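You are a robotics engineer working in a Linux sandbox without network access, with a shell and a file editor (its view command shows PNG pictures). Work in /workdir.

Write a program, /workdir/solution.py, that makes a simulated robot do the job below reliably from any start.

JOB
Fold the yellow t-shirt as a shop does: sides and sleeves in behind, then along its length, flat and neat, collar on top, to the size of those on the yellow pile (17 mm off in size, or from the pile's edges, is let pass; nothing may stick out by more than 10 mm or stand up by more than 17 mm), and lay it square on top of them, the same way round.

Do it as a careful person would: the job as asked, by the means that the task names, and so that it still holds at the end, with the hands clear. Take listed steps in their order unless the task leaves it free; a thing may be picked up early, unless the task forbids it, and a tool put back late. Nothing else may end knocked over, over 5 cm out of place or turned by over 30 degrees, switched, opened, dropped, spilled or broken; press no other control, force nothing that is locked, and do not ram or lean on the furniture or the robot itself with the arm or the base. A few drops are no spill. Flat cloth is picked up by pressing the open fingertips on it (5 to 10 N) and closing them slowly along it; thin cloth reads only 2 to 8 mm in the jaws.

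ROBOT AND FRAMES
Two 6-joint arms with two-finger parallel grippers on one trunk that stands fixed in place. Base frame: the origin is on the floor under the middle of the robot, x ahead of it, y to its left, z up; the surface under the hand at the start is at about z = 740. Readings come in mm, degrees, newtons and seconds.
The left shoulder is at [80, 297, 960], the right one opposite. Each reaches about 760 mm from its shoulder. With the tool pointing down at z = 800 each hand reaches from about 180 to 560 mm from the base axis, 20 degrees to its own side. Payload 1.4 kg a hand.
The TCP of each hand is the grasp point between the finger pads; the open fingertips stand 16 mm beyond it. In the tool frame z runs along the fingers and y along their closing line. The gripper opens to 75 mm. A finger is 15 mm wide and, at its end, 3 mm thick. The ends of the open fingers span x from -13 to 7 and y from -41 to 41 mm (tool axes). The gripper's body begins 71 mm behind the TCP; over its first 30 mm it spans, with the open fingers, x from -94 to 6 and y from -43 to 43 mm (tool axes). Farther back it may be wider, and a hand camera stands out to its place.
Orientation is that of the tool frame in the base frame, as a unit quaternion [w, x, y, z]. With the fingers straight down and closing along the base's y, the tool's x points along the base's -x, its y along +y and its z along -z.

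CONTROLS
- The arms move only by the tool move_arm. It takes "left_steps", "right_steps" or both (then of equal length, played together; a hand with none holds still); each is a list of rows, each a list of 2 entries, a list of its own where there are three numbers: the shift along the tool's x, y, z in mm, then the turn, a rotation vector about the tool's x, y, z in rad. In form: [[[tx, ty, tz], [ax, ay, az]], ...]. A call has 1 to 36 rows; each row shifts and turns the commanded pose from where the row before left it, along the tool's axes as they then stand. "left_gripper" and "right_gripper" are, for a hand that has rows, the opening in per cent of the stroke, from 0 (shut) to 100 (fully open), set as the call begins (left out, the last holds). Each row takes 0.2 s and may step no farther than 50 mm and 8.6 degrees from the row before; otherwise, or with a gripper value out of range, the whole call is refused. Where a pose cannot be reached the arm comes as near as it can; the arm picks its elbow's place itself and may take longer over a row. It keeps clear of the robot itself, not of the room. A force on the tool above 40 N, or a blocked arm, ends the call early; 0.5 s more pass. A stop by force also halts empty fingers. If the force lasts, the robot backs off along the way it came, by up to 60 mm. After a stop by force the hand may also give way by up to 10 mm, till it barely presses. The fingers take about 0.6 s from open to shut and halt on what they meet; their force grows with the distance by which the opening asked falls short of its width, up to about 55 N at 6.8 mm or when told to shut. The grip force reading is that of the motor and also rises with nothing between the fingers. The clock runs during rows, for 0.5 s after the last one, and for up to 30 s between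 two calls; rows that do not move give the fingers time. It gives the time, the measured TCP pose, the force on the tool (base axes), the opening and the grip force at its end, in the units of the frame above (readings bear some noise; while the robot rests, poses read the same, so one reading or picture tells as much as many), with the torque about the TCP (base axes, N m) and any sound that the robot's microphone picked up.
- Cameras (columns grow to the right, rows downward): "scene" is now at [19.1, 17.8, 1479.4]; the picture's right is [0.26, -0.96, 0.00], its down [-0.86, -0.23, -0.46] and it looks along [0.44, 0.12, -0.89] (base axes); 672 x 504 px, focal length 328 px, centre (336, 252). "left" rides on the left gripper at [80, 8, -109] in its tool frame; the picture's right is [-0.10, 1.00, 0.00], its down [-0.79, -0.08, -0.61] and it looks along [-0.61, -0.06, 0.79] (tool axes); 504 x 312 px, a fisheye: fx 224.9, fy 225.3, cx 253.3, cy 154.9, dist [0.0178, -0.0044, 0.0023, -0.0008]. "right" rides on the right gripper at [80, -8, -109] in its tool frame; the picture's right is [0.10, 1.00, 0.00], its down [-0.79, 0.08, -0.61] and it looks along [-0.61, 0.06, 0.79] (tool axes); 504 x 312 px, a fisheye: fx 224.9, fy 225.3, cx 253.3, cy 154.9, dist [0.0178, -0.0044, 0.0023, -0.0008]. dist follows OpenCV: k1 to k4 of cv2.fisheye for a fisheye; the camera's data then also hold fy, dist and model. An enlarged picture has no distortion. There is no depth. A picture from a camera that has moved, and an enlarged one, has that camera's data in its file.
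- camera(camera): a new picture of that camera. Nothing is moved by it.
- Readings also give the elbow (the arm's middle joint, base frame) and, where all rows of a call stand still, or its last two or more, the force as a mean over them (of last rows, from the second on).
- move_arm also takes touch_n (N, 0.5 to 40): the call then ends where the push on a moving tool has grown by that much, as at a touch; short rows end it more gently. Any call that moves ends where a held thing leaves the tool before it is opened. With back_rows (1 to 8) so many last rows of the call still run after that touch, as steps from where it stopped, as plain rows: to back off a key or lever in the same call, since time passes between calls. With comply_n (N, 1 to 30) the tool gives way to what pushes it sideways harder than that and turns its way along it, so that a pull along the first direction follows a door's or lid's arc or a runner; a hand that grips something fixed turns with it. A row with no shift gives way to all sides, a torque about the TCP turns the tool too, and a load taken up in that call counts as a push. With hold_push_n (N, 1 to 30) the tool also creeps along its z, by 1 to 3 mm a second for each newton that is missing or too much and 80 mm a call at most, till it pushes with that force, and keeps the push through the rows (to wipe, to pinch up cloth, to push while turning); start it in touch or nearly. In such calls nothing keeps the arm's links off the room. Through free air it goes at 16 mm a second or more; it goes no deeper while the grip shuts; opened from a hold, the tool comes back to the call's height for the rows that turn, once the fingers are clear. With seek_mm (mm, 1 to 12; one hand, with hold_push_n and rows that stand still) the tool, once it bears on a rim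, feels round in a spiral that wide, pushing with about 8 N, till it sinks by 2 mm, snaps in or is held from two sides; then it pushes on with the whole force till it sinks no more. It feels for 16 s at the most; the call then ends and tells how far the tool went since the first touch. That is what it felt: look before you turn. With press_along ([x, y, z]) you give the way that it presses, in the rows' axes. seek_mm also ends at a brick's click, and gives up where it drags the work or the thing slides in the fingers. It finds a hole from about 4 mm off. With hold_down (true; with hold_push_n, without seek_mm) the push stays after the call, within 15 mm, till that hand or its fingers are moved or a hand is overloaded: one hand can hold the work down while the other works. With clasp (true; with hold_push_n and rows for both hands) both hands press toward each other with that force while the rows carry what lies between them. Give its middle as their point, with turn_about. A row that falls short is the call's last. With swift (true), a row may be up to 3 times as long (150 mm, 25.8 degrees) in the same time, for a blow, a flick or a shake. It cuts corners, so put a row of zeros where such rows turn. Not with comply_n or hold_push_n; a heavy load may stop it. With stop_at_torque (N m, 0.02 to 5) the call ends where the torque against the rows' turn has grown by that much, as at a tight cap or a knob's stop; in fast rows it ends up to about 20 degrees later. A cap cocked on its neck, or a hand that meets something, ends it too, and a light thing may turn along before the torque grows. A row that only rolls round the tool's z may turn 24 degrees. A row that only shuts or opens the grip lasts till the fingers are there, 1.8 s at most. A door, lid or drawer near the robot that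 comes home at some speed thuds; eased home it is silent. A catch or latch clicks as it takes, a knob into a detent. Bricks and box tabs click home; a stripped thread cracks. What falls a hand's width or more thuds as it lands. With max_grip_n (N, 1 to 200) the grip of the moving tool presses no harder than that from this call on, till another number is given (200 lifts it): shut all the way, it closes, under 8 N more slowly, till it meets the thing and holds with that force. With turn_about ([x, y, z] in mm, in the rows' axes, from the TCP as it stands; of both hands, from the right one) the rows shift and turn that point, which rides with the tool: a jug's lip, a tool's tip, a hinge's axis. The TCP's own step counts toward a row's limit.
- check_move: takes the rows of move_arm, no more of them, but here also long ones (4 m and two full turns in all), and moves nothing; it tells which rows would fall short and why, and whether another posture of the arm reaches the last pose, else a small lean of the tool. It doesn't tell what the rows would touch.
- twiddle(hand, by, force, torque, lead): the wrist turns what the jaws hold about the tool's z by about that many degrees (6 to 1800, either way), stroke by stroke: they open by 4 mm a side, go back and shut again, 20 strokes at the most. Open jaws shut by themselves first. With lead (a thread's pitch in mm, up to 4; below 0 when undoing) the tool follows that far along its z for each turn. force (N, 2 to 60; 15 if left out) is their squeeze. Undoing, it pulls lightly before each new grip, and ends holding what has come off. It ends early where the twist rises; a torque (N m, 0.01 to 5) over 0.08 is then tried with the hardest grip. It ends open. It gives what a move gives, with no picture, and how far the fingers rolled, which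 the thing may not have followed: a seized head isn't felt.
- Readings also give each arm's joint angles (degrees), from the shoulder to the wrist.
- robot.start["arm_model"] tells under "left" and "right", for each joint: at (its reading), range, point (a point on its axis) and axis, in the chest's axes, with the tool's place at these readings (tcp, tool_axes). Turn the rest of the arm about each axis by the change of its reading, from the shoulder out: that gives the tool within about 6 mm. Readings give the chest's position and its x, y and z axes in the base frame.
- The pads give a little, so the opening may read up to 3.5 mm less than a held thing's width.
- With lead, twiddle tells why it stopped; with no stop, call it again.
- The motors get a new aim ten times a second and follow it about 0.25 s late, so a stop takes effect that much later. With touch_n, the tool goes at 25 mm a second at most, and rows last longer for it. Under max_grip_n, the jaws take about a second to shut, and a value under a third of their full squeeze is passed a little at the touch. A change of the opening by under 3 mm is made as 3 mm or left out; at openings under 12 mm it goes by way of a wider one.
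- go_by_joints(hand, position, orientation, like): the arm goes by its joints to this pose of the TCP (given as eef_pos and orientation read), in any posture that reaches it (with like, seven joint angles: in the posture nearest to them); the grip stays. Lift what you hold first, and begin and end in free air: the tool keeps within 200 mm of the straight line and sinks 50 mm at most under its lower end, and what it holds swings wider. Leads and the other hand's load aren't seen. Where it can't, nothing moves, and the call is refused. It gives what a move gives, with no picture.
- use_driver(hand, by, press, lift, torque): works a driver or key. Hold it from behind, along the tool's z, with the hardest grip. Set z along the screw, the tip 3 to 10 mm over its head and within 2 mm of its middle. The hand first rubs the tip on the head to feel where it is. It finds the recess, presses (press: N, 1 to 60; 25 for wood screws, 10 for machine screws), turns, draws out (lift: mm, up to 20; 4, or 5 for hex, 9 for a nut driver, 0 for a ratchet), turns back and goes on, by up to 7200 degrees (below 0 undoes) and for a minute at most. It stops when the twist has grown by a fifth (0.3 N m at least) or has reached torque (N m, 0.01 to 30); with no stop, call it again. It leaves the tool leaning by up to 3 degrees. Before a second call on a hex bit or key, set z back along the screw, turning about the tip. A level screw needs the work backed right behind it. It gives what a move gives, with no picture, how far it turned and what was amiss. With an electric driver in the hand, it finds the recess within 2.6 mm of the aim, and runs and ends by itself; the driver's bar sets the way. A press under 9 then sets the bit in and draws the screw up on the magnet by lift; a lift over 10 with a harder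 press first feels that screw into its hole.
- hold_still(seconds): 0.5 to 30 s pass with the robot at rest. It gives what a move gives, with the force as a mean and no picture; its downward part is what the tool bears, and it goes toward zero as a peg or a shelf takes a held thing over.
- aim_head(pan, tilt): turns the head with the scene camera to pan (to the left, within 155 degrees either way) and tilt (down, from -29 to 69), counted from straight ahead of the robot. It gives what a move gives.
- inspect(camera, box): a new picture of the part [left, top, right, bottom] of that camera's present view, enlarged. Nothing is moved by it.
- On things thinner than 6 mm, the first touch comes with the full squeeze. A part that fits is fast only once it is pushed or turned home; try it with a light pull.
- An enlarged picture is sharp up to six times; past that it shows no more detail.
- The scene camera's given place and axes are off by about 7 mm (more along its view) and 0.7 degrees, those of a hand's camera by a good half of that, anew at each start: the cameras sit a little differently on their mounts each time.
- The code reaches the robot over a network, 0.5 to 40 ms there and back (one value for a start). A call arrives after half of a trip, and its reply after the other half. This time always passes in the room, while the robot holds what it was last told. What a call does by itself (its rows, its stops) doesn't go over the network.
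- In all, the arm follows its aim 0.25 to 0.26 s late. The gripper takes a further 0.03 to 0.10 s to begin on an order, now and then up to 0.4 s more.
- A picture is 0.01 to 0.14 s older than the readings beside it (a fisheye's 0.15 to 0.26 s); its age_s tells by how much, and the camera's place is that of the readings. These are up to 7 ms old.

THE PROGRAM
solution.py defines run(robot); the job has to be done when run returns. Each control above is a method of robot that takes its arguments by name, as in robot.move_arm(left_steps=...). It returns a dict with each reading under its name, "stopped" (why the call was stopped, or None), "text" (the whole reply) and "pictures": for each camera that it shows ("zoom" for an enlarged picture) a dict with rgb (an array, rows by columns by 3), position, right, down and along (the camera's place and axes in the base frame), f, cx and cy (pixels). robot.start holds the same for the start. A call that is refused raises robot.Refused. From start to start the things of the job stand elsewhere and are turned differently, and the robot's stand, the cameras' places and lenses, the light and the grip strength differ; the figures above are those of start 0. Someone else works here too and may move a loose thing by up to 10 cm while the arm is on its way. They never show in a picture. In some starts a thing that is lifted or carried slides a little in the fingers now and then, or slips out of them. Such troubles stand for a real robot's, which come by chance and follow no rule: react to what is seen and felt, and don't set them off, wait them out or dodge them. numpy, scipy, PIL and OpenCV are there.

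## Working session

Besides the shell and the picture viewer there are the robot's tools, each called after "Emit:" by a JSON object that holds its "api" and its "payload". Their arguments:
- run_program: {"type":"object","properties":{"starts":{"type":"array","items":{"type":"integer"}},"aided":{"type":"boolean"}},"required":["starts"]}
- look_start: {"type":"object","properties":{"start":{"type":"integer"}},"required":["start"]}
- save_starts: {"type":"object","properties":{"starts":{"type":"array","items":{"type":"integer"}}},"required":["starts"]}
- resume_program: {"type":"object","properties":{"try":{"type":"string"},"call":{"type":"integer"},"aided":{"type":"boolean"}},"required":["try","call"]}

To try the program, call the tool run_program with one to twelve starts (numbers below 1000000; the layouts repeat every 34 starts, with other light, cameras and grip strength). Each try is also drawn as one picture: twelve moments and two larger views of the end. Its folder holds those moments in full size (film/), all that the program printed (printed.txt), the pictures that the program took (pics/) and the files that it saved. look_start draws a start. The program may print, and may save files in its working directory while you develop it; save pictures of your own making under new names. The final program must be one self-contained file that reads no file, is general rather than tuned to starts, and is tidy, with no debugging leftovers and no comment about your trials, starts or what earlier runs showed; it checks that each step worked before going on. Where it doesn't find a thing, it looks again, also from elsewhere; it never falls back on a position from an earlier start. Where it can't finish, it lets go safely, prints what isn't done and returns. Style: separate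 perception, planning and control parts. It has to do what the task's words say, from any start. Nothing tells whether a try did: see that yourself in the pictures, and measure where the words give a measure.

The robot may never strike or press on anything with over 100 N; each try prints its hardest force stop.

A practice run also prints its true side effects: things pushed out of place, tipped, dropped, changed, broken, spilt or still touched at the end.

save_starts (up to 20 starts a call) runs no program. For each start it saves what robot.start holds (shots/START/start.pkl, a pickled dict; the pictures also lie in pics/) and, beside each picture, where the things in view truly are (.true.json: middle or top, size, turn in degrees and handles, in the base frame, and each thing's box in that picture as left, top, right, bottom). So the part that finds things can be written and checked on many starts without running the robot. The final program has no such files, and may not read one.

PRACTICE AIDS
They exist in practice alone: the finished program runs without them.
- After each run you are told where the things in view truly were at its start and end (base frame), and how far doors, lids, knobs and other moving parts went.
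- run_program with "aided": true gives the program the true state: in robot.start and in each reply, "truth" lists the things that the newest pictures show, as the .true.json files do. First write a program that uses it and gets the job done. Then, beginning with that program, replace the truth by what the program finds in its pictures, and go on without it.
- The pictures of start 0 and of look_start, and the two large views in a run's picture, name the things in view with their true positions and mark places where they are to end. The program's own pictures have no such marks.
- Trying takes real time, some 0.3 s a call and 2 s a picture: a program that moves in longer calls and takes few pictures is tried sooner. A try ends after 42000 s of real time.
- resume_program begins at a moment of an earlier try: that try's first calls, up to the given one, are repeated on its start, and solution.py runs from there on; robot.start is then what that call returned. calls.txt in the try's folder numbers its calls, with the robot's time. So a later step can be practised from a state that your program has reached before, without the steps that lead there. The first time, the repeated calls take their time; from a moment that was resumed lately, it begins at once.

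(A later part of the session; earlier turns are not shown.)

```bash
cd /workdir/dev; cat f5.py
```

```text
# ---------------------------------------------------------------- the job

class Job:
    """Does one step after the other, and looks after each what has become of the shirt."""

    SQUARE, PASSABLE, SIZE_SLACK = 13.5, 17.0, 17.0      # how far off is left alone, let pass, and allowed in size
    OVERHANG = 400.0                                     # the area that may seem to lie beyond the pile

    def __init__(self, robot):
        self.eyes, self.hands = Eyes(robot), Hands(robot)
        self.right = self.hands.arms["right"]
        self.undone = "the shirt isn't folded"

    def do(self):
        self.hands.park()
        packet = self.fold(self.eyes.search([(OPEN, range(-180, 180, 4))]))
        self.undone = "the shirt is folded, but isn't on the pile"
        packet, overlook, lying = self.bring_to_pile(packet)
        self.undone = "the shirt is folded and on the pile, but not square on it"
        lying = self.square_up(packet, overlook, lying)
        self.hands.park()
        if self.look_for_print(packet, lying, 45) is None:
            raise Setback("with the hands clear, it isn't seen there")
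        self.undone = "the shirt is on the pile, but hasn't the pile's size"
        if max(abs(packet.length - FOLDED_LENGTH), abs(packet.width - FOLDED_WIDTH)) > self.SIZE_SLACK:
            raise Setback(f"it measures {packet.length:.0f} by {packet.width:.0f} mm")

    def recover(self, setback):
        print(f"Looking again: {setback}.")
        self.hands.put_back()
        self.hands.park()

    def attempt(self, shirt, plan, step):
        """Take the shirt up and do the step. Gives the shirt as it is seen afterwards."""
        places = [(plan.stage, plan.end), (shirt.stage, shirt.frame)]
        try:
            step(shirt, plan, self.take(shirt, plan))
            self.hands.park()
            places[0] = plan.stage, plan.end
        except Setback as setback:
            self.recover(setback)
            places.reverse()
        return self.eyes.find(places)

    def take(self, shirt, plan):
        self.hands.hover(plan.pinches)
        self.eyes.check_unmoved(shirt.view)
        for hand in plan.pinches:
            self.hands.find_bearings(hand, shirt.field, shirt.stage.z)
        return self.hands.pinch(plan.pinches)

    def fold(self, shirt):
        for _ in range(9):
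            if shirt.stage is STRIP:
                shirt = self.attempt(shirt, LengthFold(shirt), self.fold_length)
            elif shirt.stage is FLAPPED:
                shirt = self.attempt(shirt, SideFold(shirt), self.fold_side)
            elif Turn.is_needed(shirt):
                shirt = self.attempt(shirt, Turn(shirt, self.eyes.pile, self.hands.chains), self.turn)
            else:
                shirt = self.attempt(shirt, Flip(shirt), self.flip)
            if shirt.stage is PACKET:
                return shirt
        raise Setback(f"it is still {shirt.stage.name} after several tries")

    def turn(self, _, plan, holds):
        self.hands.carry(plan.route(holds), 25)
        self.hands.release(plan.away)

    def flip(self, _, plan, holds):
        self.hands.carry(plan.rise(holds), 35)
        self.hands.carry(plan.descent(holds), 25)
        self.hands.release(plan.away)

    def fold_side(self, shirt, plan, holds):
        self.hands.carry(plan.route(holds, self.eyes.glimpse(shirt.stage, shirt.frame)), 22)
        self.hands.release(plan.away, plan.RELEASE)

    def fold_length(self, strip, plan, holds):
        route, hem = plan.draw(holds)
        self.hands.carry(route, 22)
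        hem = self.eyes.follow(strip, lambda u, v: u < 105, hem, 45, 21) or hem
        self.hands.carry(plan.lay(hem), 22)
        self.hands.release(plan.away, dict.fromkeys(HANDS, plan.RELEASE))

    def slide(self, _, plan, holds):
        self.hands.carry(plan.route(holds["right"]), 30)
        self.hands.release(plan.away, {"right": plan.RELEASE})

    def tow(self, packet, plan, holds):
        route, legs = plan.begin(holds["right"])
        self.hands.carry(route, 25)
        shirt = plan.start
        for until in legs:
            route, shirt = plan.leg(self.right.tip[:2], shirt, until)
            self.hands.carry(route, 30)
            state(self.hands.motion, f"left {until}", ["right"])
            if until in plan.LOOKS:
                shirt = self.eyes.follow(packet, plan.near_tail, shirt, 30, 14) or shirt
        printed = self.look_for_print(packet, plan.end, 45)
        self.hands.carry(plan.finish(self.right.tip[:2], printed), 10)
        self.hands.release(plan.away, {"right": plan.RELEASE})

    def look_for_print(self, packet, guess, reach):
        around = guess.put(rectangle(-30 - reach, 255 + reach, 155 + reach))
        return packet.find_print(self.eyes.close_up(around, PILE_TOP_Z + PRINT_HEIGHT), guess, reach)

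    def bring_to_pile(self, packet):
        """Gives the folded shirt as it was last measured, the overlook, and about where the shirt now lies."""
        overlook = None
        for attempt in range(8):
            if not self.eyes.measure_pile(packet):
                continue
            if overlook is None or misfit(*offset(self.eyes.pile, overlook.mapped)).max() > 14:
                overlook = Overlook(self.hands, self.eyes.pile, packet)
            plan = plan_approach(packet, place_on(overlook.mapped, packet), self.right.chain.base, 2.5 + 4 * attempt)
            note(f"PLAN {type(plan).__name__} {getattr(plan, 'probe', '')} to {plan.end.put(FOLDED_MIDDLE)} {plan.end.angle:.0f}")
            if isinstance(plan, Slide):
                packet = self.attempt(packet, plan, self.slide)
                continue
            try:
                self.eyes.check_unmoved(self.eyes.pile_view)
                holds = self.take(packet, plan)
                overlook.recall()
                self.tow(packet, plan, holds)
                return packet, overlook, plan.end
            except Setback as setback:
                lying = plan.lying(self.right.tip[:2]) if plan.hold else packet.frame
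                self.recover(setback)
            if gap_between(lying, overlook.mapped) < -25:
                return packet, overlook, lying
            packet = self.eyes.find([(PACKET, lying)])
        raise Setback("it can't be brought there")

    def locate(self, packet, overlook, guess):
        """The frame of the shirt on the pile: from the overlook, or else with the scene camera's help."""
        found = overlook.find(packet, guess)
        if found is None:
            self.hands.park()
            printed = self.look_for_print(packet, guess, 100)
            found = printed and (overlook.find(packet, printed) or printed)
        if found is None:
            raise Setback("it can't be made out there")
        note(f"SURVEY {offset(found, place_on(overlook.pile, packet))} misfit {misfit(*offset(found, place_on(overlook.pile, packet)))}")
        return found

    def nudge(self, packet, start, place):
        """Pull the shirt on the pile toward its place. Gives the frame in which it is then expected."""
        plan = plan_nudge(packet, start, place, self.right.chain.base)
        step = self.slide if isinstance(plan, Slide) else self.tow
        note(f"NUDGE side {plan.side} at {start.local(plan.pinches['right'].goal.tip[:2])} by {offset(plan.end, start)}")
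        try:
            self.hands.hover(plan.pinches)
            step(packet, plan, self.hands.pinch(plan.pinches))
        except Setback as setback:
            self.recover(setback)
            return start
        return plan.end

    def square_up(self, packet, overlook, guess):
        place = place_on(overlook.pile, packet)
        found = self.locate(packet, overlook, guess)
        for _ in range(4):
            if misfit(*offset(found, place)).max() > self.SQUARE:
                found = self.locate(packet, overlook, self.nudge(packet, found, place))
        off = misfit(*offset(found, place)).max()
        if off > self.PASSABLE:
            raise Setback(f"an edge lies {off:.0f} mm off")
        if overlook.overhang() > self.OVERHANG:
            raise Setback("cloth sticks out beyond the pile")
        return found


def run(robot):
    job = Job(robot)
    try:
        job.do()
    except (Setback, robot.Refused) as setback:
        print(f"Not done: {job.undone} ({setback}).")
        for step in job.hands.put_back, job.hands.put_back, job.hands.park:
            with contextlib.suppress(Setback, robot.Refused):
                step()
```

```bash
cd /workdir/dev; cat f4.py
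```

```text
# ---------------------------------------------------------------- control

FRICTION = np.radians([0.33, 1.0, 1.15, 1.85, 1.2, 1.5])     # how far each joint trails its command
STIFFNESS = np.array([80, 80, 80, 10, 10, 10.0])              # N m for each radian that a joint is held back
FINGER_POINT = np.array([5.5, 2.5, 16.0])                     # a shut finger's point as the hand's camera sees it
ROW_MM, ROW_RAD, CALL_ROWS, STROKE = 48.0, np.radians(8.3), 13, 75.0


class Arm:
    """One arm: what it was told, what it reads, and what pictures and touches say about its true place."""

    def __init__(self, start, hand):
        self.hand, self.chain = hand, Chain(start, hand)
        # The errors of the joints (6), of the base's place (2), and of the camera's place (3) and turn (3).
        self.errors, self.seen_at = np.zeros(14), None
        self.doubt = np.diag(np.r_[np.radians([0.9, 1.5, 1.5, 2.2, 1.6, 2.3]), 6, 6, 4, 4, 5, [0.006] * 3] ** 2)
        self.read(start)
        self.goal = Goal(np.zeros(3), 0.0)
        self.halted()

    def read(self, reply):
        self.reading = {"position": reply[self.hand + "_eef_pos"], "orientation": reply[self.hand + "_orientation"],
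                        "like": reply[self.hand + "_joint angles"]}
        self.joints = np.radians(self.reading["like"])[Chain.JOINTS]
        self.push = reply[self.hand + "_contact_force"][2]
        self.opening = reply[self.hand + "_opening"]

    def halted(self):
        """The measured pose has become the commanded one."""
        self.command = np.array(self.reading["position"]), quaternion_matrix(self.reading["orientation"])
        self.lead, self.goal = np.zeros(6), self.stance

    @property
    def q(self):
        """The joints as they truly stand."""
        return self.joints + self.errors[:6]

    @property
    def tip(self):
        return self.chain.tip(self.q)

    @property
    def stance(self):
        return self.chain.goal(self.q, self.goal)

    def is_near(self, q):
        turn = Rot.from_matrix(self.chain.forward(q)[1].T @ self.chain.forward(self.q)[1]).magnitude()
        return np.linalg.norm(self.chain.tip(q) - self.tip) < 18 and turn < np.radians(8)

    def friction(self, q):
        """The friction grows at shoulder and elbow with the reach."""
        beyond = max(np.linalg.norm(self.chain.tip(q)[:2] - self.chain.base) - 200, 0)
        return FRICTION * (1 + beyond * np.array([0, 0.0027, 0.0004, 0, 0, 0]))

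    def bend(self, q, load):
        """How far the command must lie beyond this posture for the fingertips to press down with the load."""
        tcp, tool, points, axes = self.chain.forward(q)
        return cross(axes, tcp + tool @ TIP - points) @ UP * -load / 1000 / STIFFNESS

    def commands(self, postures, load):
        """The joint angles to command so that the joints, for all their friction, pass through these postures."""
        now, lead, commands = self.q, self.lead, []
        for q in postures:
            way, band = q - now, self.friction(q)
            moves = np.abs(way) > np.radians(0.13)
            keeps = (lead * way > 0) & (np.abs(np.abs(lead) / band - 1.1) < 0.5) & (len(postures) <= 4)
            lead = np.where(moves & ~keeps, np.sign(way) * band, lead)
            now = np.where(moves, q, now)
            commands.append(now - self.errors[:6] + lead + self.bend(now, load))
        return commands

    def arrived(self, command, joints, load):
        """A call has ended with this commanded pose, made from these joint angles."""
        band = 1.6 * self.friction(self.q)
        self.command, self.lead = command, np.clip(joints - self.joints - self.bend(self.q, load), -band, band)

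    def _true_pose(self, errors):
        return self.chain.forward(self.joints + errors[:6], np.r_[errors[6:8], 0])[:2]

    def true_camera(self, camera, errors=None):
        """The hand's camera where it truly is, if the arm has these errors."""
        errors = self.errors if errors is None else errors
        (read_tcp, read_tool), (tcp, tool) = self.chain.forward(self.joints)[:2], self._true_pose(errors)
        true = copy.copy(camera)
        true.position = tcp + tool @ (read_tool.T @ (camera.position - read_tcp) + errors[8:11])
        true.axes = tool @ Rot.from_rotvec(errors[11:]).as_matrix() @ read_tool.T @ camera.axes
        return true

    def believe(self, errors, doubt):
        self.errors, self.doubt = errors, (doubt + doubt.T) / 2
        self.chain.shift, self.chain.offsets = np.r_[errors[6:8], 0], errors[:6]

    def _slopes(self, measure):
        steps = np.diag(np.sqrt(np.diag(self.doubt)) * 0.01)
        return np.array([(measure(self.errors + step) - measure(self.errors)) / step.sum() for step in steps]).T

    def _learn(self, measure, seen, noise):
        """A Kalman step, unless what was seen is past belief."""
        slopes, news = self._slopes(measure), seen - measure(self.errors)
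        spread = slopes @ self.doubt @ slopes.T + noise ** 2 * np.eye(len(news))
        if news @ np.linalg.solve(spread, news) < 25:
            gain = self.doubt @ slopes.T @ np.linalg.inv(spread)
            self.believe(self.errors + gain @ news, self.doubt - gain @ slopes @ self.doubt)

    def learn_touch(self, z):
        """The fingertips rest on something at height z."""
        note(f"  {self.hand} touch: off {self.tip[2] - z:.1f}")
        self._learn(lambda errors: self.chain.tip(self.joints + errors[:6])[2:], z, 2.5)

    def learn_fingers(self, camera):
        """How the camera sits on its mount, from where it sees the points of the empty fingers."""
        for side in -1, 1:
            def pixel(errors):
                tcp, tool = self._true_pose(errors)
                point = (FINGER_POINT + (0, self.opening / 2, 0)) * (1, side, 1)
                return self.true_camera(camera, errors).project(tcp + tool @ point)

            seen = fingertip_pixel(camera, pixel(self.errors))
            if seen is not None:
                self._learn(pixel, seen, 1.5)

    def learn_place(self, camera, field, z):
        """Where the arm truly is, from cloth edges that the scene camera has mapped. False if they don't match."""
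        if self.seen_at is not None:
            moved = min(np.abs(self.joints - self.seen_at).max() / 0.4, 1.0)
            self.doubt = self.doubt + np.diag([np.radians(0.08 + 0.25 * moved) ** 2] * 6 + [0] * 8)
        pivot, true = self.tip, self.true_camera(camera)

        def move(errors):
            other = self.true_camera(camera, errors)
            turn = other.axes @ true.axes.T
            return np.r_[other.position - pivot - turn @ (true.position - pivot), Rot.from_matrix(turn).as_rotvec()]

        slopes = self._slopes(move)
        prior = slopes @ self.doubt @ slopes.T
        change, posterior, agree = register(true, field, z, prior, pivot)
        note(f"  {self.hand} sees: change {change[:3]} {np.degrees(change[3:])} share {agree.mean():.2f} n {agree.sum()} surprise {change @ np.linalg.solve(prior, change):.0f}")
        if agree.mean() < 0.15 or agree.sum() < 80 or change @ np.linalg.solve(prior, change) > 70:
            return False
        gain = self.doubt @ slopes.T @ np.linalg.inv(prior)
        self.believe(self.errors + gain @ change, self.doubt - gain @ (prior - posterior) @ gain.T)
        self.seen_at = self.joints
        return True


class Motion:
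    """Moves both arms together. Openings (mm) and loads (N) are given as {hand: value}."""

    def __init__(self, robot):
        self.robot = robot
        self.arms = {hand: Arm(robot.start, hand) for hand in HANDS}
        self.chains = {hand: arm.chain for hand, arm in self.arms.items()}

    def _read(self, reply):
        for arm in self.arms.values():
            arm.read(reply)
        probe(self, t=reply["t"])

    def settle(self, hands):
        """Command the measured pose, so that it is known again what the arms are told."""
        for hand in hands:
            reading = {name: [float(x) for x in value] for name, value in self.arms[hand].reading.items()}
            try:
                self._read(self.robot.go_by_joints(hand=hand, **reading))
            except self.robot.Refused as refusal:
                note(f"  settle refused {refusal}")
                self._read(self.robot.hold_still(seconds=0.5))
            self.arms[hand].halted()

    def _call(self, rows, openings=None, **options):
        """One call with these rows for each hand. False if it was stopped or fell short."""
        options.update({hand + "_steps": steps for hand, steps in rows.items()})
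        options.update({hand + "_gripper": 100 * openings[hand] / STROKE for hand in rows if openings})
        try:
            reply = self.robot.move_arm(**options)
        except self.robot.Refused as refusal:
            self._read(self.robot.hold_still(seconds=0.5))
            self.settle(rows)
            raise Setback(f"a move was refused ({refusal})") from refusal
        self._read(reply)
        if reply["stopped"]:
            note(f"  STOP {reply['stopped']}")
            for arm in self.arms.values():
                arm.halted()
        elif any("hand out of reach" in name for name in reply):
            note(f"  SHORT {[(k[:5], v) for k, v in reply.items() if 'out of reach' in k]}")
            self.settle(rows)
        else:
            return True
        return False

    def _rows(self, commands):
        """Rows of {hand: (step, pose after it, joint angles aimed at)} that pass through the commands."""
        rows, last = [], {hand: self.arms[hand].command for hand in commands}
        for aims in zip(*commands.values()):
            steps = {}
            for hand, joints in zip(commands, aims):
                (place, tool), (tcp, axes) = last[hand], self.chains[hand].forward(joints)[:2]
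                steps[hand] = tcp - place, Rot.from_matrix(tool.T @ axes).as_rotvec(), joints
            parts = 1 + int(max(max(np.linalg.norm(shift) / ROW_MM, np.linalg.norm(turn) / ROW_RAD)
                                for shift, turn, _ in steps.values()))
            for _ in range(parts):
                rows.append({})
                for hand, (shift, turn, joints) in steps.items():
                    place, tool = last[hand]
                    last[hand] = place + shift / parts, tool @ Rot.from_rotvec(turn / parts).as_matrix()
                    rows[-1][hand] = [(tool.T @ shift / parts).tolist(), (turn / parts).tolist()], last[hand], joints
        return rows

    def follow(self, postures, openings=None, rest=0, loads=None):
        """Play lists of true postures, and then rest for so many rows. False if that ended early."""
        loads = loads or dict.fromkeys(postures, 0.0)
        rows = self._rows({hand: self.arms[hand].commands(way + way[-1:] * rest, loads[hand])
                           for hand, way in postures.items()})
        calls = -(-len(rows) // CALL_ROWS)
        for i in range(calls):
            part = rows[i * len(rows) // calls:(i + 1) * len(rows) // calls]
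            if not self._call({hand: [row[hand][0] for row in part] for hand in postures}, openings):
                return False
            for hand in postures:
                self.arms[hand].arrived(*part[-1][hand][1:], loads[hand])
        return True

    def _arrive(self, postures, openings, rest):
        """Follow the postures through free air. False if the arms haven't come to the last ones."""
        if not self.follow(postures, openings, rest):
            return False
        astray = [hand for hand, way in postures.items() if not self.arms[hand].is_near(way[-1])]
        if astray: note(f"  ASTRAY {[(h, self.arms[h].tip - self.chains[h].tip(postures[h][-1])) for h in astray]}")
        self.settle(astray)
        return not astray

    def _goal_rows(self, route, step):
        rows, starts = [], {hand: self.arms[hand].goal for hand in route[0]}
        for ends in route:
            count = max(starts[hand].rows_to(ends[hand], step) for hand in ends)
            rows += [{hand: starts[hand].toward(ends[hand], i / count) for hand in ends} for i in range(1, count + 1)]
            starts = ends
        return rows

    def _postures(self, rows, caution=0):
        postures, now = {hand: [] for hand in rows[0]}, {hand: arm.q for hand, arm in self.arms.items()}
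        for row in rows:
            now = solve_both(self.chains, row, now, True, caution)
            for hand in row:
                postures[hand].append(now[hand])
        return postures

    def _aim_at(self, goals):
        for hand, goal in goals.items():
            self.arms[hand].goal = goal

    def nearest(self, rows):
        """Which of the {hand: goal} the fingertips are nearest to."""
        return np.argmin([sum(np.linalg.norm(goal.tip - self.arms[hand].tip) for hand, goal in row.items()) for row in rows])

    def glide(self, route, step, openings=None, check=lambda: None):
        """Move the fingertips through a list of {hand: goal} in straight lines, at `step` mm a row."""
        rows = self._goal_rows(route, step)
        for caution in range(3):
            arrived = self._arrive(self._postures(rows, caution), openings, 0)
            check()
            if arrived:
                break
            rows = rows[self.nearest(rows):]
        if max(np.linalg.norm(goal.tip - self.arms[hand].tip) for hand, goal in route[-1].items()) > 35:
            raise Setback("an arm didn't get where it should")
        self._aim_at(route[-1])

    def feel(self, goals, step, **options):
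        """A straight move that is meant to end in touch, and so may end early."""
        self.follow(self._postures(self._goal_rows([goals], step)), **options)
        self._aim_at(goals)

    def _swing(self, ends, clear=850.0):
        """Postures that lead by the joints to these, with the fingertips kept high on the way."""
        count, postures = 2, {}
        for hand, end in ends.items():
            poses = [self.chains[hand].forward(q)[:2] for q in np.linspace(self.arms[hand].q, end, 9)]
            for (a, a_axes), (b, b_axes) in zip(poses, poses[1:]):
                rows = max(np.linalg.norm(b - a) / 40, Rot.from_matrix(a_axes.T @ b_axes).magnitude() / 0.125)
                count = max(count, int(np.ceil(8 * rows)))
        for hand, end in ends.items():
            arm, chain, postures[hand] = self.arms[hand], self.chains[hand], []
            for i, q in enumerate(np.linspace(arm.q, end, count + 1)[1:-1], 1):
                goal = chain.goal(q, Goal(arm.tip, 0.0, slack=0.3))
                height = min(clear, arm.tip[2] + 25 * i, chain.tip(end)[2] + 25 * (count - i))
                postures[hand].append(chain.solve(goal.but(UP * max(height - goal.tip[2], 0)), q)[0])
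            postures[hand].append(end)
        return postures

    def gap(self, postures):
        return ball_gaps(*(arm.chain.balls(postures.get(hand, arm.q)) for hand, arm in self.arms.items())).min()

    def _safest_order(self, ends):
        """Both arms together, or one after the other where that keeps them farther apart."""
        def merit(order):
            postures, least = {}, 40.0
            for hands in order:
                for share in np.linspace(0.1, 1, 10):
                    postures.update({hand: (1 - share) * self.arms[hand].q + share * ends[hand] for hand in hands})
                    least = min(least, self.gap(postures))
            return least - 5 * len(order)

        in_turn = [[(hand,), (OTHER[hand],)] for hand in ends if OTHER[hand] in ends]
        return max([[tuple(ends)]] + in_turn, key=merit)

    def travel(self, goals, openings=None, rest=0):
        """Take the empty hands to the goals."""
        for caution in range(3):
            ends = solve_both(self.chains, goals, {hand: arm.q for hand, arm in self.arms.items() if hand not in goals},
                              caution=caution)
            order = self._safest_order({hand: ends[hand] for hand in goals})
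            if all(self._arrive(self._swing({hand: ends[hand] for hand in hands}), openings, rest * (hands is order[-1]))
                   for hands in order):
                return self._aim_at(goals)
        raise Setback("an arm didn't get where it should")

    def bear(self, loads):
        """Press straight down, from where the fingertips rest."""
        for hand, load in loads.items():
            arm = self.arms[hand]
            arm.lead = np.clip(arm.bend(arm.q, load), -arm.friction(arm.q) / 2, arm.friction(arm.q) / 2)
        self.follow({hand: [self.arms[hand].q] for hand in loads}, loads=loads)

    def grip(self, openings, **options):
        """Set the jaws and leave the arms as they are."""
        self._call({hand: [[[0, 0, 0], [0, 0, 0]]] for hand in openings}, openings, **options)


class Hands:
    """Takes cloth up, carries it and lets go of it."""

    LOAD, SQUEEZE = 7.0, 40.0

    def __init__(self, robot):
        self.robot, self.motion = robot, Motion(robot)
        self.arms, self.chains = self.motion.arms, self.motion.chains
        self.way = []      # the goals passed since the cloth was taken up

    def park(self):
        self.motion.travel(PARK)
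        self.motion.settle(HANDS)

    def picture(self, hand):
        return Camera(self.robot.camera(camera=hand)["pictures"][hand])

    def hover(self, pinches):
        self.motion.travel({hand: pinch.goal.but(UP * (70 + 10 * pinch.thick)) for hand, pinch in pinches.items()},
                           {hand: pinch.opening for hand, pinch in pinches.items()}, rest=2)

    def find_bearings(self, hand, field, z):
        """Match what the hand sees with the distance field of the cloth's edge; if need be from higher up.

        Gives the last picture. An arm that finds no match goes by what it has seen elsewhere.
        """
        arm = self.arms[hand]
        for attempt in range(3):
            if attempt:
                self.motion.travel({hand: arm.goal.but(UP * 45, slack=0.5)}, rest=2)
            camera = self.picture(hand)
            arm.learn_fingers(camera)
            if arm.learn_place(camera, field, z):
                break
        if arm.seen_at is None:
            raise Setback("a hand doesn't see the cloth where it should be")
        return arm.true_camera(camera)

    def _press(self, pinches, load):
        """Lower the open fingertips till they touch, and press."""
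        goals = {hand: pinch.goal for hand, pinch in pinches.items()}
        for depth in 2, 7, 12, 17:
            self.motion.feel({hand: goal.but(-UP * depth) for hand, goal in goals.items()}, 9.5)
            goals = {hand: goal for hand, goal in goals.items()
                     if self.arms[hand].push < 5 and self.arms[hand].tip[2] < goal.tip[2] - depth + 5}
            if not goals:
                break
        self.motion.bear(dict.fromkeys(pinches, load))
        weak = [hand for hand in pinches if self.arms[hand].push < 0.8 * self.LOAD]
        if weak:
            self.motion.bear(dict.fromkeys(weak, load))
        state(self.motion, f"press {depth} {weak}", pinches)
        for hand, pinch in pinches.items():
            arm, goal = self.arms[hand], pinch.goal
            if not pinch.thick and abs(arm.tip[2] - goal.tip[2]) < 14:
                arm.learn_touch(max(goal.tip[2] + 1, TABLE_Z + (arm.opening / 2 + 3) * abs(direction(goal.tilt)[1])))
            arm.goal = replace(goal, tip=arm.tip) if pinch.scoop is None else arm.stance

    def _close(self, pinches):
        shut, scoops = dict.fromkeys(pinches, 0.0), [np.linalg.norm(0 if p.scoop is None else p.scoop) for p in pinches.values()]
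        if not any(scoops):
            return self.motion.grip(shut, max_grip_n=self.SQUEEZE)
        rows = 3 + any(pinch.thick for pinch in pinches.values())
        self.motion.feel({hand: self.arms[hand].goal.but(pinch.scoop) for hand, pinch in pinches.items()}, max(scoops) / rows,
                         openings=shut, rest=7 - rows, loads=dict.fromkeys(pinches, self.LOAD))

    def pinch(self, pinches):
        """Take the cloth up from over the goals, trying again where a hand misses it. Gives {hand: hold}."""
        holds = {}
        for attempt in range(2 if any(pinch.thick for pinch in pinches.values()) else 4):
            self.motion.glide([{hand: pinch.goal.but(UP * (26 + 10 * pinch.thick)) for hand, pinch in pinches.items()}], 15,
                              {hand: pinch.opening for hand, pinch in pinches.items()})
            self._press(pinches, self.LOAD + attempt)
            peek(self, pinches)
            self._close(pinches)
            peek(self, pinches)
            note("  landed " + str({h: ((self.arms[h].tip - p.goal.tip).round(1), self.arms[h].opening, self.arms[h].push) for h, p in pinches.items()}))
            holds.update({hand: Hold(pinch, self.arms[hand].stance) for hand, pinch in pinches.items()
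                          if pinch.least < self.arms[hand].opening < THICKEST})
            pinches = {hand: pinch.again() for hand, pinch in pinches.items() if hand not in holds}
            if not pinches:
                self.way = [{hand: self.arms[hand].goal for hand in holds}]
                return holds
            note("  MISSED " + str(list(pinches)))
            self.motion.grip(dict.fromkeys(pinches, 26.0))
            self.motion.glide([{hand: pinch.goal.but(UP * 48 + pinch.clear) for hand, pinch in pinches.items()}], 20)
        raise Setback("the cloth can't be taken up")

    def _check_hold(self):
        if any(self.arms[hand].opening < THINNEST for hand in self.way[0]):
            raise Setback("the cloth has slipped out of the fingers")

    def carry(self, route, step):
        self.way += route
        self.motion.glide(route, step, check=self._check_hold)

    def release(self, away, openings=None):
        """Open the jaws, and leave by a list of {hand: shift from here}."""
        state(self.motion, "laid", away[0])
        self.way = []
        self.motion.grip(openings or dict.fromkeys(away[0], 40.0))
        self.motion.glide([{hand: self.arms[hand].goal.but(shift, slack=0.5) for hand, shift in row.items()} for row in away], 19)

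    def put_back(self):
        """Let go of whatever is held: what hangs from two hands is first taken back the way it came."""
        way, self.way = self.way, []
        held = [hand for hand, arm in self.arms.items() if arm.opening < THICKEST]
        if way and len(way[0]) > 1 and max(arm.tip[2] for arm in self.arms.values()) > TABLE_Z + 70:
            back = way[self.motion.nearest(way)::-1]
            self.motion.glide(back[:-1] + [{hand: goal.but(UP * 15) for hand, goal in way[0].items()}], 25)
        if held:
            self.release([dict.fromkeys(held, UP * 70)])


class Overlook:
    """Looks down on the pile with the right hand's camera, always from one place, so that its errors cancel."""

    def __init__(self, hands, mapped, packet):
        """`mapped` is the pile's frame as the scene camera has it."""
        self.hands, self.arm, self.mapped = hands, hands.arms["right"], mapped
        self.goal = plan_overlook(mapped, self.arm.chain)
        self._go()
        field = GRID.distance(GRID.fill(mapped.put(PILE_OUTLINE)))
        self.camera = self.latest = hands.find_bearings("right", field, PILE_RIM_Z)
        self.goal, self.bearings = self.arm.goal, (self.arm.errors, self.arm.doubt)
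        view = View(self.camera, PILE_RIM_Z)
        self.bare = GRID.distance(view.cloth & GRID.fill(mapped.put(rectangle(-25, 255, 120))))
        self.pile = find_pile(view, packet.frame.put(PACKET.outline)) or mapped
        shot("bare", self.camera, mapped=mapped, pile=self.pile, packet=packet)

    def _go(self):
        self.hands.motion.travel({"right": self.goal}, {"right": STROKE}, rest=2)

    def recall(self):
        """Go by the errors that the arm has over the pile."""
        self.arm.believe(*self.bearings)

    def find(self, packet, guess):
        """The frame of the folded shirt on the pile, or None."""
        self.recall()
        self._go()
        self.latest = steadied(self.arm.true_camera(self.hands.picture("right")), self.camera, self.pile)
        found = packet.find_on_pile(self.latest, self.bare, guess)
        shot("survey", self.latest, guess=guess, found=found, pile=self.pile, packet=packet)
        return found

    def overhang(self):
        """The area of cloth that the latest look showed well beyond the pile's edges."""
        edges = self.pile.put(rectangle(-FOLDED_LENGTH / 2, FOLDED_LENGTH / 2, FOLDED_WIDTH / 2) + PILE_MIDDLE)
        cloth = View(self.latest, PILE_TOP_Z).patch(edges)
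        return GRID.area(cloth & (GRID.distance(GRID.fill(edges)) > 20))
```

```bash
cd /workdir/dev; sed -n 1,270p f3.py
```

```text
# ---------------------------------------------------------------- planning: the cloth

PARK = {"left": Goal(np.array([150.0, 540, 1000]), 70, 10, slack=1),
        "right": Goal(np.array([90.0, -540, 1000]), -82, 10, slack=1)}
THINNEST, THICKEST = 0.8, 13.0      # what the jaws read with cloth between them
BOTH_LAYERS = 2.55                  # and at least with the shirt's front and back
GYRATION = 80.0                     # the folded shirt's radius of gyration
SWING_PIVOT = (240, 0)              # what it turns about if its folded end is pulled aside
SKEWS = {0: 0, 8: 1.5, 13: 2.5, 18: 4.5}   # how far askew a tow may end, and what that is reckoned to cost


def above(xy, height):
    return np.r_[xy, TABLE_Z + height]


@dataclass
class Pinch:
    """How cloth is taken up: the open fingertips press on it at the goal, and close."""
    goal: Goal
    opening: float = 40.0
    scoop: np.ndarray = None        # how the hand shifts while they close, if it is steered then
    least: float = THINNEST         # a thinner hold lacks a layer
    deeper: tuple = (0, 0, 0)       # how the goal shifts after a miss,
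    wider: float = 6.0              # and how the opening grows
    thick: bool = False             # the fingers come down on many layers
    clear: tuple = (0, 0, 0)        # the way aside that frees a finger from under them

    def again(self):
        return replace(self, goal=self.goal.but(self.deeper), opening=self.opening + self.wider,
                       least=0.96 * self.least)


@dataclass
class Hold:
    """A pinch that has taken, and how the hand then stood."""
    pinch: Pinch
    stance: Goal

    @property
    def xy(self):
        return self.stance.tip[:2]

    def finger(self, side):
        """Where the left (side 1) or right (side -1) finger came down."""
        goal = self.pinch.goal
        return goal.tip[:2] + side * self.pinch.opening / 2 * direction(goal.heading + 90)


class Turn:
    """Turns the open shirt on the table, held at the ends of a diagonal, till its collar points to the right."""

    stage = OPEN
    ANGLE, HEIGHT, DIAGONAL, STEPS = -84.0, 6.0, -42.0, 6
    SPOTS = {"left": [(30, 135)], "right": [(362, -165), (325, -205), (280, -185), (230, -135)]}
    LEANS = {"left": 5, "right": 20}

    def __init__(self, shirt, pile, chains):
        self.start, self.end = shirt.frame, self._place(shirt)
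        self.frames = self._frames(pile)
        self.pinches = {hand: Pinch(self._easiest_goal(shirt, hand, chains[hand])) for hand in HANDS}
        self.pinches["left"].least = BOTH_LAYERS
        self.away = [{hand: UP * 55 for hand in HANDS}]

    @classmethod
    def _place(cls, shirt):
        return Frame.through(OPEN_MIDDLE, (np.clip(shirt.frame.put(OPEN_MIDDLE)[0], 470, 490), 165), cls.ANGLE)

    @classmethod
    def is_needed(cls, shirt):
        off = np.linalg.norm(cls._place(shirt).put(OPEN_MIDDLE) - shirt.frame.put(OPEN_MIDDLE))
        return off > 70 or abs(shirt.frame.angle - cls.ANGLE) > 14

    def _frames(self, pile):
        """The shirt's places on its way: it is shifted mostly along the held diagonal, and keeps off the pile."""
        angles = np.linspace(self.start.angle, self.end.angle, self.STEPS + 1)
        ways = direction((angles[1:] + angles[:-1]) / 2 + self.DIAGONAL).T
        ease = [np.outer(way, way) + 0.12 * np.eye(2) for way in ways]
        rim, edge = cKDTree(along_outline(pile.put(rectangle(-6, 223, 95)), 10)), along_outline(OPEN_OUTLINE, 10)
        frames, middle = [self.start], self.start.put(OPEN_MIDDLE)
        for i, angle in enumerate(angles[1:-1]):
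            middle = middle + ease[i] @ np.linalg.solve(sum(ease[i:]), self.end.put(OPEN_MIDDLE) - middle)
            places = [Frame.through(OPEN_MIDDLE, middle + (0, aside), angle) for aside in range(0, 121, 6)]
            frames.append(next((frame for frame in places if rim.query(frame.put(edge))[0].min() > 30), places[-1]))
            middle = frames[-1].put(OPEN_MIDDLE)
        return frames + [self.end]

    def _way(self, goal):
        """The goals of a hand that starts at this one."""
        spot = self.start.local(goal.tip[:2])
        return [Goal(above(frame.put(spot), self.HEIGHT), goal.heading + frame.angle - self.start.angle, goal.lean,
                     slack=0.6 * (frame is not self.start)) for frame in self.frames]

    def _easiest_goal(self, shirt, hand, chain):
        options = []
        for spot in self.SPOTS[hand]:
            goals = [Goal(above(shirt.at(spot), 2), heading, self.LEANS[hand]) for heading in range(-100, 141, 20)]
            options.append(min(((chain.cost(self._way(goal)[::3]), goal) for goal in goals), key=lambda x: x[0]))
            note(f"  hold {hand} {spot} cost {options[-1][0]:.0f} heading {options[-1][1].heading}")
            if options[-1][0] < 25:
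                break
        return min(options, key=lambda option: option[0])[1]

    def route(self, holds):
        ways = [self._way(replace(holds[hand].pinch.goal, tip=holds[hand].stance.tip)) for hand in HANDS]
        return [dict(zip(HANDS, goals)) for goals in zip(*ways)]


class Flip:
    """Lifts the shirt by the line of its first fold and lays it on its face, so that this side falls on its back."""

    stage, end = FLAPPED, Frame.through(OPEN_MIDDLE, (530, 70), -135)
    SPOTS = {"left": (26, -96), "right": (394, -99)}
    STRETCH, LEAN = 16.0, 12.0
    LAYING = ((362, 380), (362, 352), (300, 320), (215, 240), (45, 42))      # how far short of the end, and how high

    def __init__(self, shirt):
        self.start, self.aim = shirt.frame, self.end.moved((0, -27))      # the hanging cloth lands beyond the aim
        self.pinches = {hand: Pinch(Goal(above(shirt.at(spot), 2), self.start.angle + 180, self.LEAN),
                                    least=BOTH_LAYERS, deeper=np.r_[3 * SIDE[hand] * self.start.u, 0])
                        for hand, spot in self.SPOTS.items()}
        self.away = [{hand: np.r_[12 * self.end.v, 55] for hand in HANDS}]

    def _line(self, holds, frame, height, slack=1.0):
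        """Both hands on the fold's line of a shirt in this frame, holding it taut."""
        span = np.linalg.norm(holds["left"].xy - holds["right"].xy) + self.STRETCH
        spots = {"left": (26, 92), "right": (26 + span, 96)}
        return {hand: Goal(above(frame.put(spot), height), frame.angle + 180, self.LEAN, slack=slack)
                for hand, spot in spots.items()}

    def rise(self, holds):
        low, top = self.start.moved((0, -152)), self.aim.moved((0, -self.LAYING[0][0]))
        route = [{hand: hold.pinch.goal.but(np.r_[20 * self.start.v, 60], slack=0.5) for hand, hold in holds.items()}]
        for shift, turn, height in (0.15, 0.1, 190), (0.5, 0.5, 310), (1, 1, self.LAYING[0][1]):
            middle = (1 - shift) * low.put(OPEN_MIDDLE) + shift * top.put(OPEN_MIDDLE)
            frame = Frame.through(OPEN_MIDDLE, middle, (1 - turn) * low.angle + turn * top.angle)
            route.append(self._line(holds, frame, height))
        return route

    def descent(self, holds):
        route = [self._line(holds, self.aim.moved((0, -short)), height) for short, height in self.LAYING[1:]]
        return route + [self._line(holds, self.aim, 14, 0.5)]


class SideFold:
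    """Folds the second side and its sleeve over the shirt's back, to the width of the pile."""

    stage = STRIP
    WIDTHS, LENGTH = (188, 196), 400      # at the hem, and this far from it
    RIM = {"left": (16, -164.5), "right": (322, -251)}      # the hem's corner and the sleeve's end
    SLEEVE = 141.0                                          # from the fold to the sleeve's end, if it lies smooth
    INSIDE, OPENING = 28.0, 42.0
    DROPS = {"left": 24.0, "right": 50.0}      # the heights at which they are let go
    RELEASE = {"left": 50.0, "right": 68.0}

    def __init__(self, shirt):
        self.start = start = shirt.frame
        self.far_edge = shirt.side_edge(start, 1, (10, self.LENGTH))
        u = np.array([0, self.LENGTH])
        hem, chest = start.at(u, np.polyval(line_fit(*self.far_edge), u) - self.WIDTHS)
        self.line = Frame(hem, start.angle + wrap(bearing(chest - hem) - start.angle))
        self.end = self.line.moved((0, FOLDED_WIDTH / 2))
        in_ridges = np.clip(self.SLEEVE + self.line.local(shirt.at(self.RIM["right"]))[1], 0, 25)
        self.slack = {"left": 0.0, "right": 0.8 * in_ridges}
        note(f"  ridges {in_ridges:.0f} R {-self.line.local(shirt.at(self.RIM['right']))[1]:.0f}")
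        tips = {hand: above(shirt.at(spot) + (self.INSIDE - self.OPENING / 2) * start.v, 2)
                for hand, spot in self.RIM.items()}
        self.pinches = {
            "left": Pinch(Goal(tips["left"], start.angle + 180, 8), self.OPENING, deeper=np.r_[4 * start.v, 0]),
            "right": Pinch(Goal(tips["right"], start.angle + 180, 8, -2.5), self.OPENING, least=1.85,
                           deeper=np.r_[6 * start.u + 4 * start.v, 0])}
        self.away = [{hand: np.r_[12 * start.v, 50] for hand in HANDS}]

    def _drawn_by(self, now, u):
        """How far closing the fingers has drawn the shirt toward them."""
        along, edge = now.side_edge(self.start, 1, (10, self.LENGTH))
        change = edge - np.interp(along, *self.far_edge)
        sound = np.abs(change) < 40
        note(f"  far edge moved {change[::43]}")
        return np.clip(np.polyval(line_fit(along[sound], change[sound]), u), -28, 5) if sound.sum() > 200 else 0.0

    def _arc(self, hand, hold, now):
        u, v = self.line.local(hold.finger(-1))
        drop, drawn = self.DROPS[hand], self._drawn_by(now, u)
        for share in 0.14, 0.32, 0.52, 0.72, 0.88, 1:
            radius = max(-v, 35) + self.slack[hand] * min(2 * share, 1)
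            angle = share * (np.pi - np.arcsin((drop - 18) / radius))
            height = 8 + 10 * share + (0.8 + 0.2 * share ** 3) * radius * np.sin(angle)
            height = max(height, drop + 5) if 0.5 < share < 1 else height
            across = drawn - radius * np.cos(angle) - 3 * share - (self.OPENING / 2 + drawn) * (1 - share) ** 3
            yield replace(hold.pinch.goal, tip=above(self.line.at(u, across), height), tilt=0, slack=0.4)

    def route(self, holds, now):
        arcs = [self._arc(hand, holds[hand], now) for hand in HANDS]
        return [dict(zip(HANDS, goals)) for goals in zip(*arcs)]


class LengthFold:
    """Lifts the collar end by the shoulders, draws the shirt to where there is room, and lays it over on the hem."""

    stage = PACKET
    LENGTH, DROP, RELEASE = 238.0, 55.0, 68.0      # the length along the cloth, which the bend shortens
    INSIDE, OPENING = 42.0, 54.0
    # Of each pinch: its height, lean and tilt, the wrist's least height, its scoop, and the thinnest sound hold.
    STANCES = {"left": (4, 33, 6, 0, 14, 2.35), "right": (3, 25, -3, 36, 0, 2.15)}
    DRAWN_TO, TRAIL = np.array([220.0, -50.0]), 240.0
    SLACK = {"left": 14.0, "right": -6.0}          # how far beyond the inner finger the cloth is in effect held
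    # The way over, a low roll: the share of the distance past the fold, the height, and how the end points.
    LAYING = ((-0.27, 135, 80), (-0.05, 105, 120), (0.3, 88, 160), (0.65, 74, 175), (1, DROP, 180))

    def __init__(self, strip):
        self.start, self.fold = strip.frame, strip.length - self.LENGTH
        self.end = self._folded(self.start)
        self.across, self.pinches, self.held = {}, {}, {}
        for hand, (height, lean, tilt, floor, scoop, least) in self.STANCES.items():
            side = -SIDE[hand]
            self.across[hand] = v = np.median(strip.sides[side][1][-35:-5]) - 17.5 * side
            tip = above(self.start.at(np.interp(v, *strip.collar_end) - self.INSIDE + self.OPENING / 2, v), height)
            goal = Goal(tip, wrap(self.start.angle - 90 * side), lean, tilt, 0.02, TABLE_Z + floor)
            self.pinches[hand] = Pinch(goal, self.OPENING, np.r_[-self.start.u, -1 / 7] * scoop, least,
                                       deeper=np.r_[-5 * self.start.u - 4 * side * self.start.v, 0])

    def _folded(self, hem):
        return Frame(hem.at(self.fold, 0), wrap(hem.angle + 180))

    @property
    def away(self):
        return [{hand: np.r_[10 * self.end.u + 12 * SIDE[hand] * self.end.v, 45] for hand in HANDS}]

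    def _pair(self, frame, u, height, rise, spread=4.0, tilt=0.0):
        """Both hands on the collar end, which is at u in the frame and points up at the angle `rise`."""
        goals, middle = {}, np.mean(list(self.held.values()))
        for hand, pinch in self.pinches.items():
            ahead, up = (self.held[hand] - middle) * direction(rise)
            tip = above(frame.at(u + ahead, self.across[hand] - SIDE[hand] * spread), height + up)
            goals[hand] = replace(pinch.goal, tip=tip, heading=pinch.goal.heading + wrap(frame.angle - self.start.angle),
                                  tilt=tilt * SIDE[hand], slack=0.3)
        return goals

    def draw(self, holds):
        """The route to where there is room, and the frame in which the hem's half is then expected."""
        self.held = {hand: self.start.local(hold.finger(SIDE[hand]))[0] + self.SLACK[hand]
                     for hand, hold in holds.items()}
        held = np.mean(list(self.held.values()))
        route = [self._pair(self.start, held + 20, 30, 10, 1, 3), self._pair(self.start, held + 34, 150, 40, tilt=3)]
        lifted = self.start.at(held + 34, 0)
        way = self.DRAWN_TO - lifted
        off = np.radians(wrap(self.start.angle - bearing(way)))
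        for share in 0.33, 0.67, 1:
            swing = 2 * np.arctan(np.tan(off / 2) * np.exp(-share * np.linalg.norm(way) / self.TRAIL)) - off
            frame = Frame(lifted + share * way, self.start.angle + np.degrees(swing))
            route.append(self._pair(frame, 0, 150 + 35 * share, 50, tilt=3))
        return route, frame.moved((95 - held, 0))

    def lay(self, hem):
        """The route that lays the collar end over on the hem's half, which lies in this frame."""
        self.end = self._folded(hem)
        radius = np.mean(list(self.held.values())) - self.fold
        last = np.sqrt(radius ** 2 - (self.DROP - 25) ** 2)
        route = [self._pair(hem, hem.local(self.DRAWN_TO)[0] - 12, 180, 60)]
        return route + [self._pair(hem, self.fold - share * last, height, rise) for share, height, rise in self.LAYING]


class EdgePull:
    """Pulls the folded shirt with the right hand, which holds all layers of its left (1) or right (-1) side."""

    stage = PACKET
    OPENING, OUTSIDE, RELEASE = 54.0, 11.0, 30.0
    ON_TABLE, ON_PILE = (TABLE_Z, 14, 14), (PILE_TOP_Z + 3, 6, 22)      # ground, tilt, scoop
```

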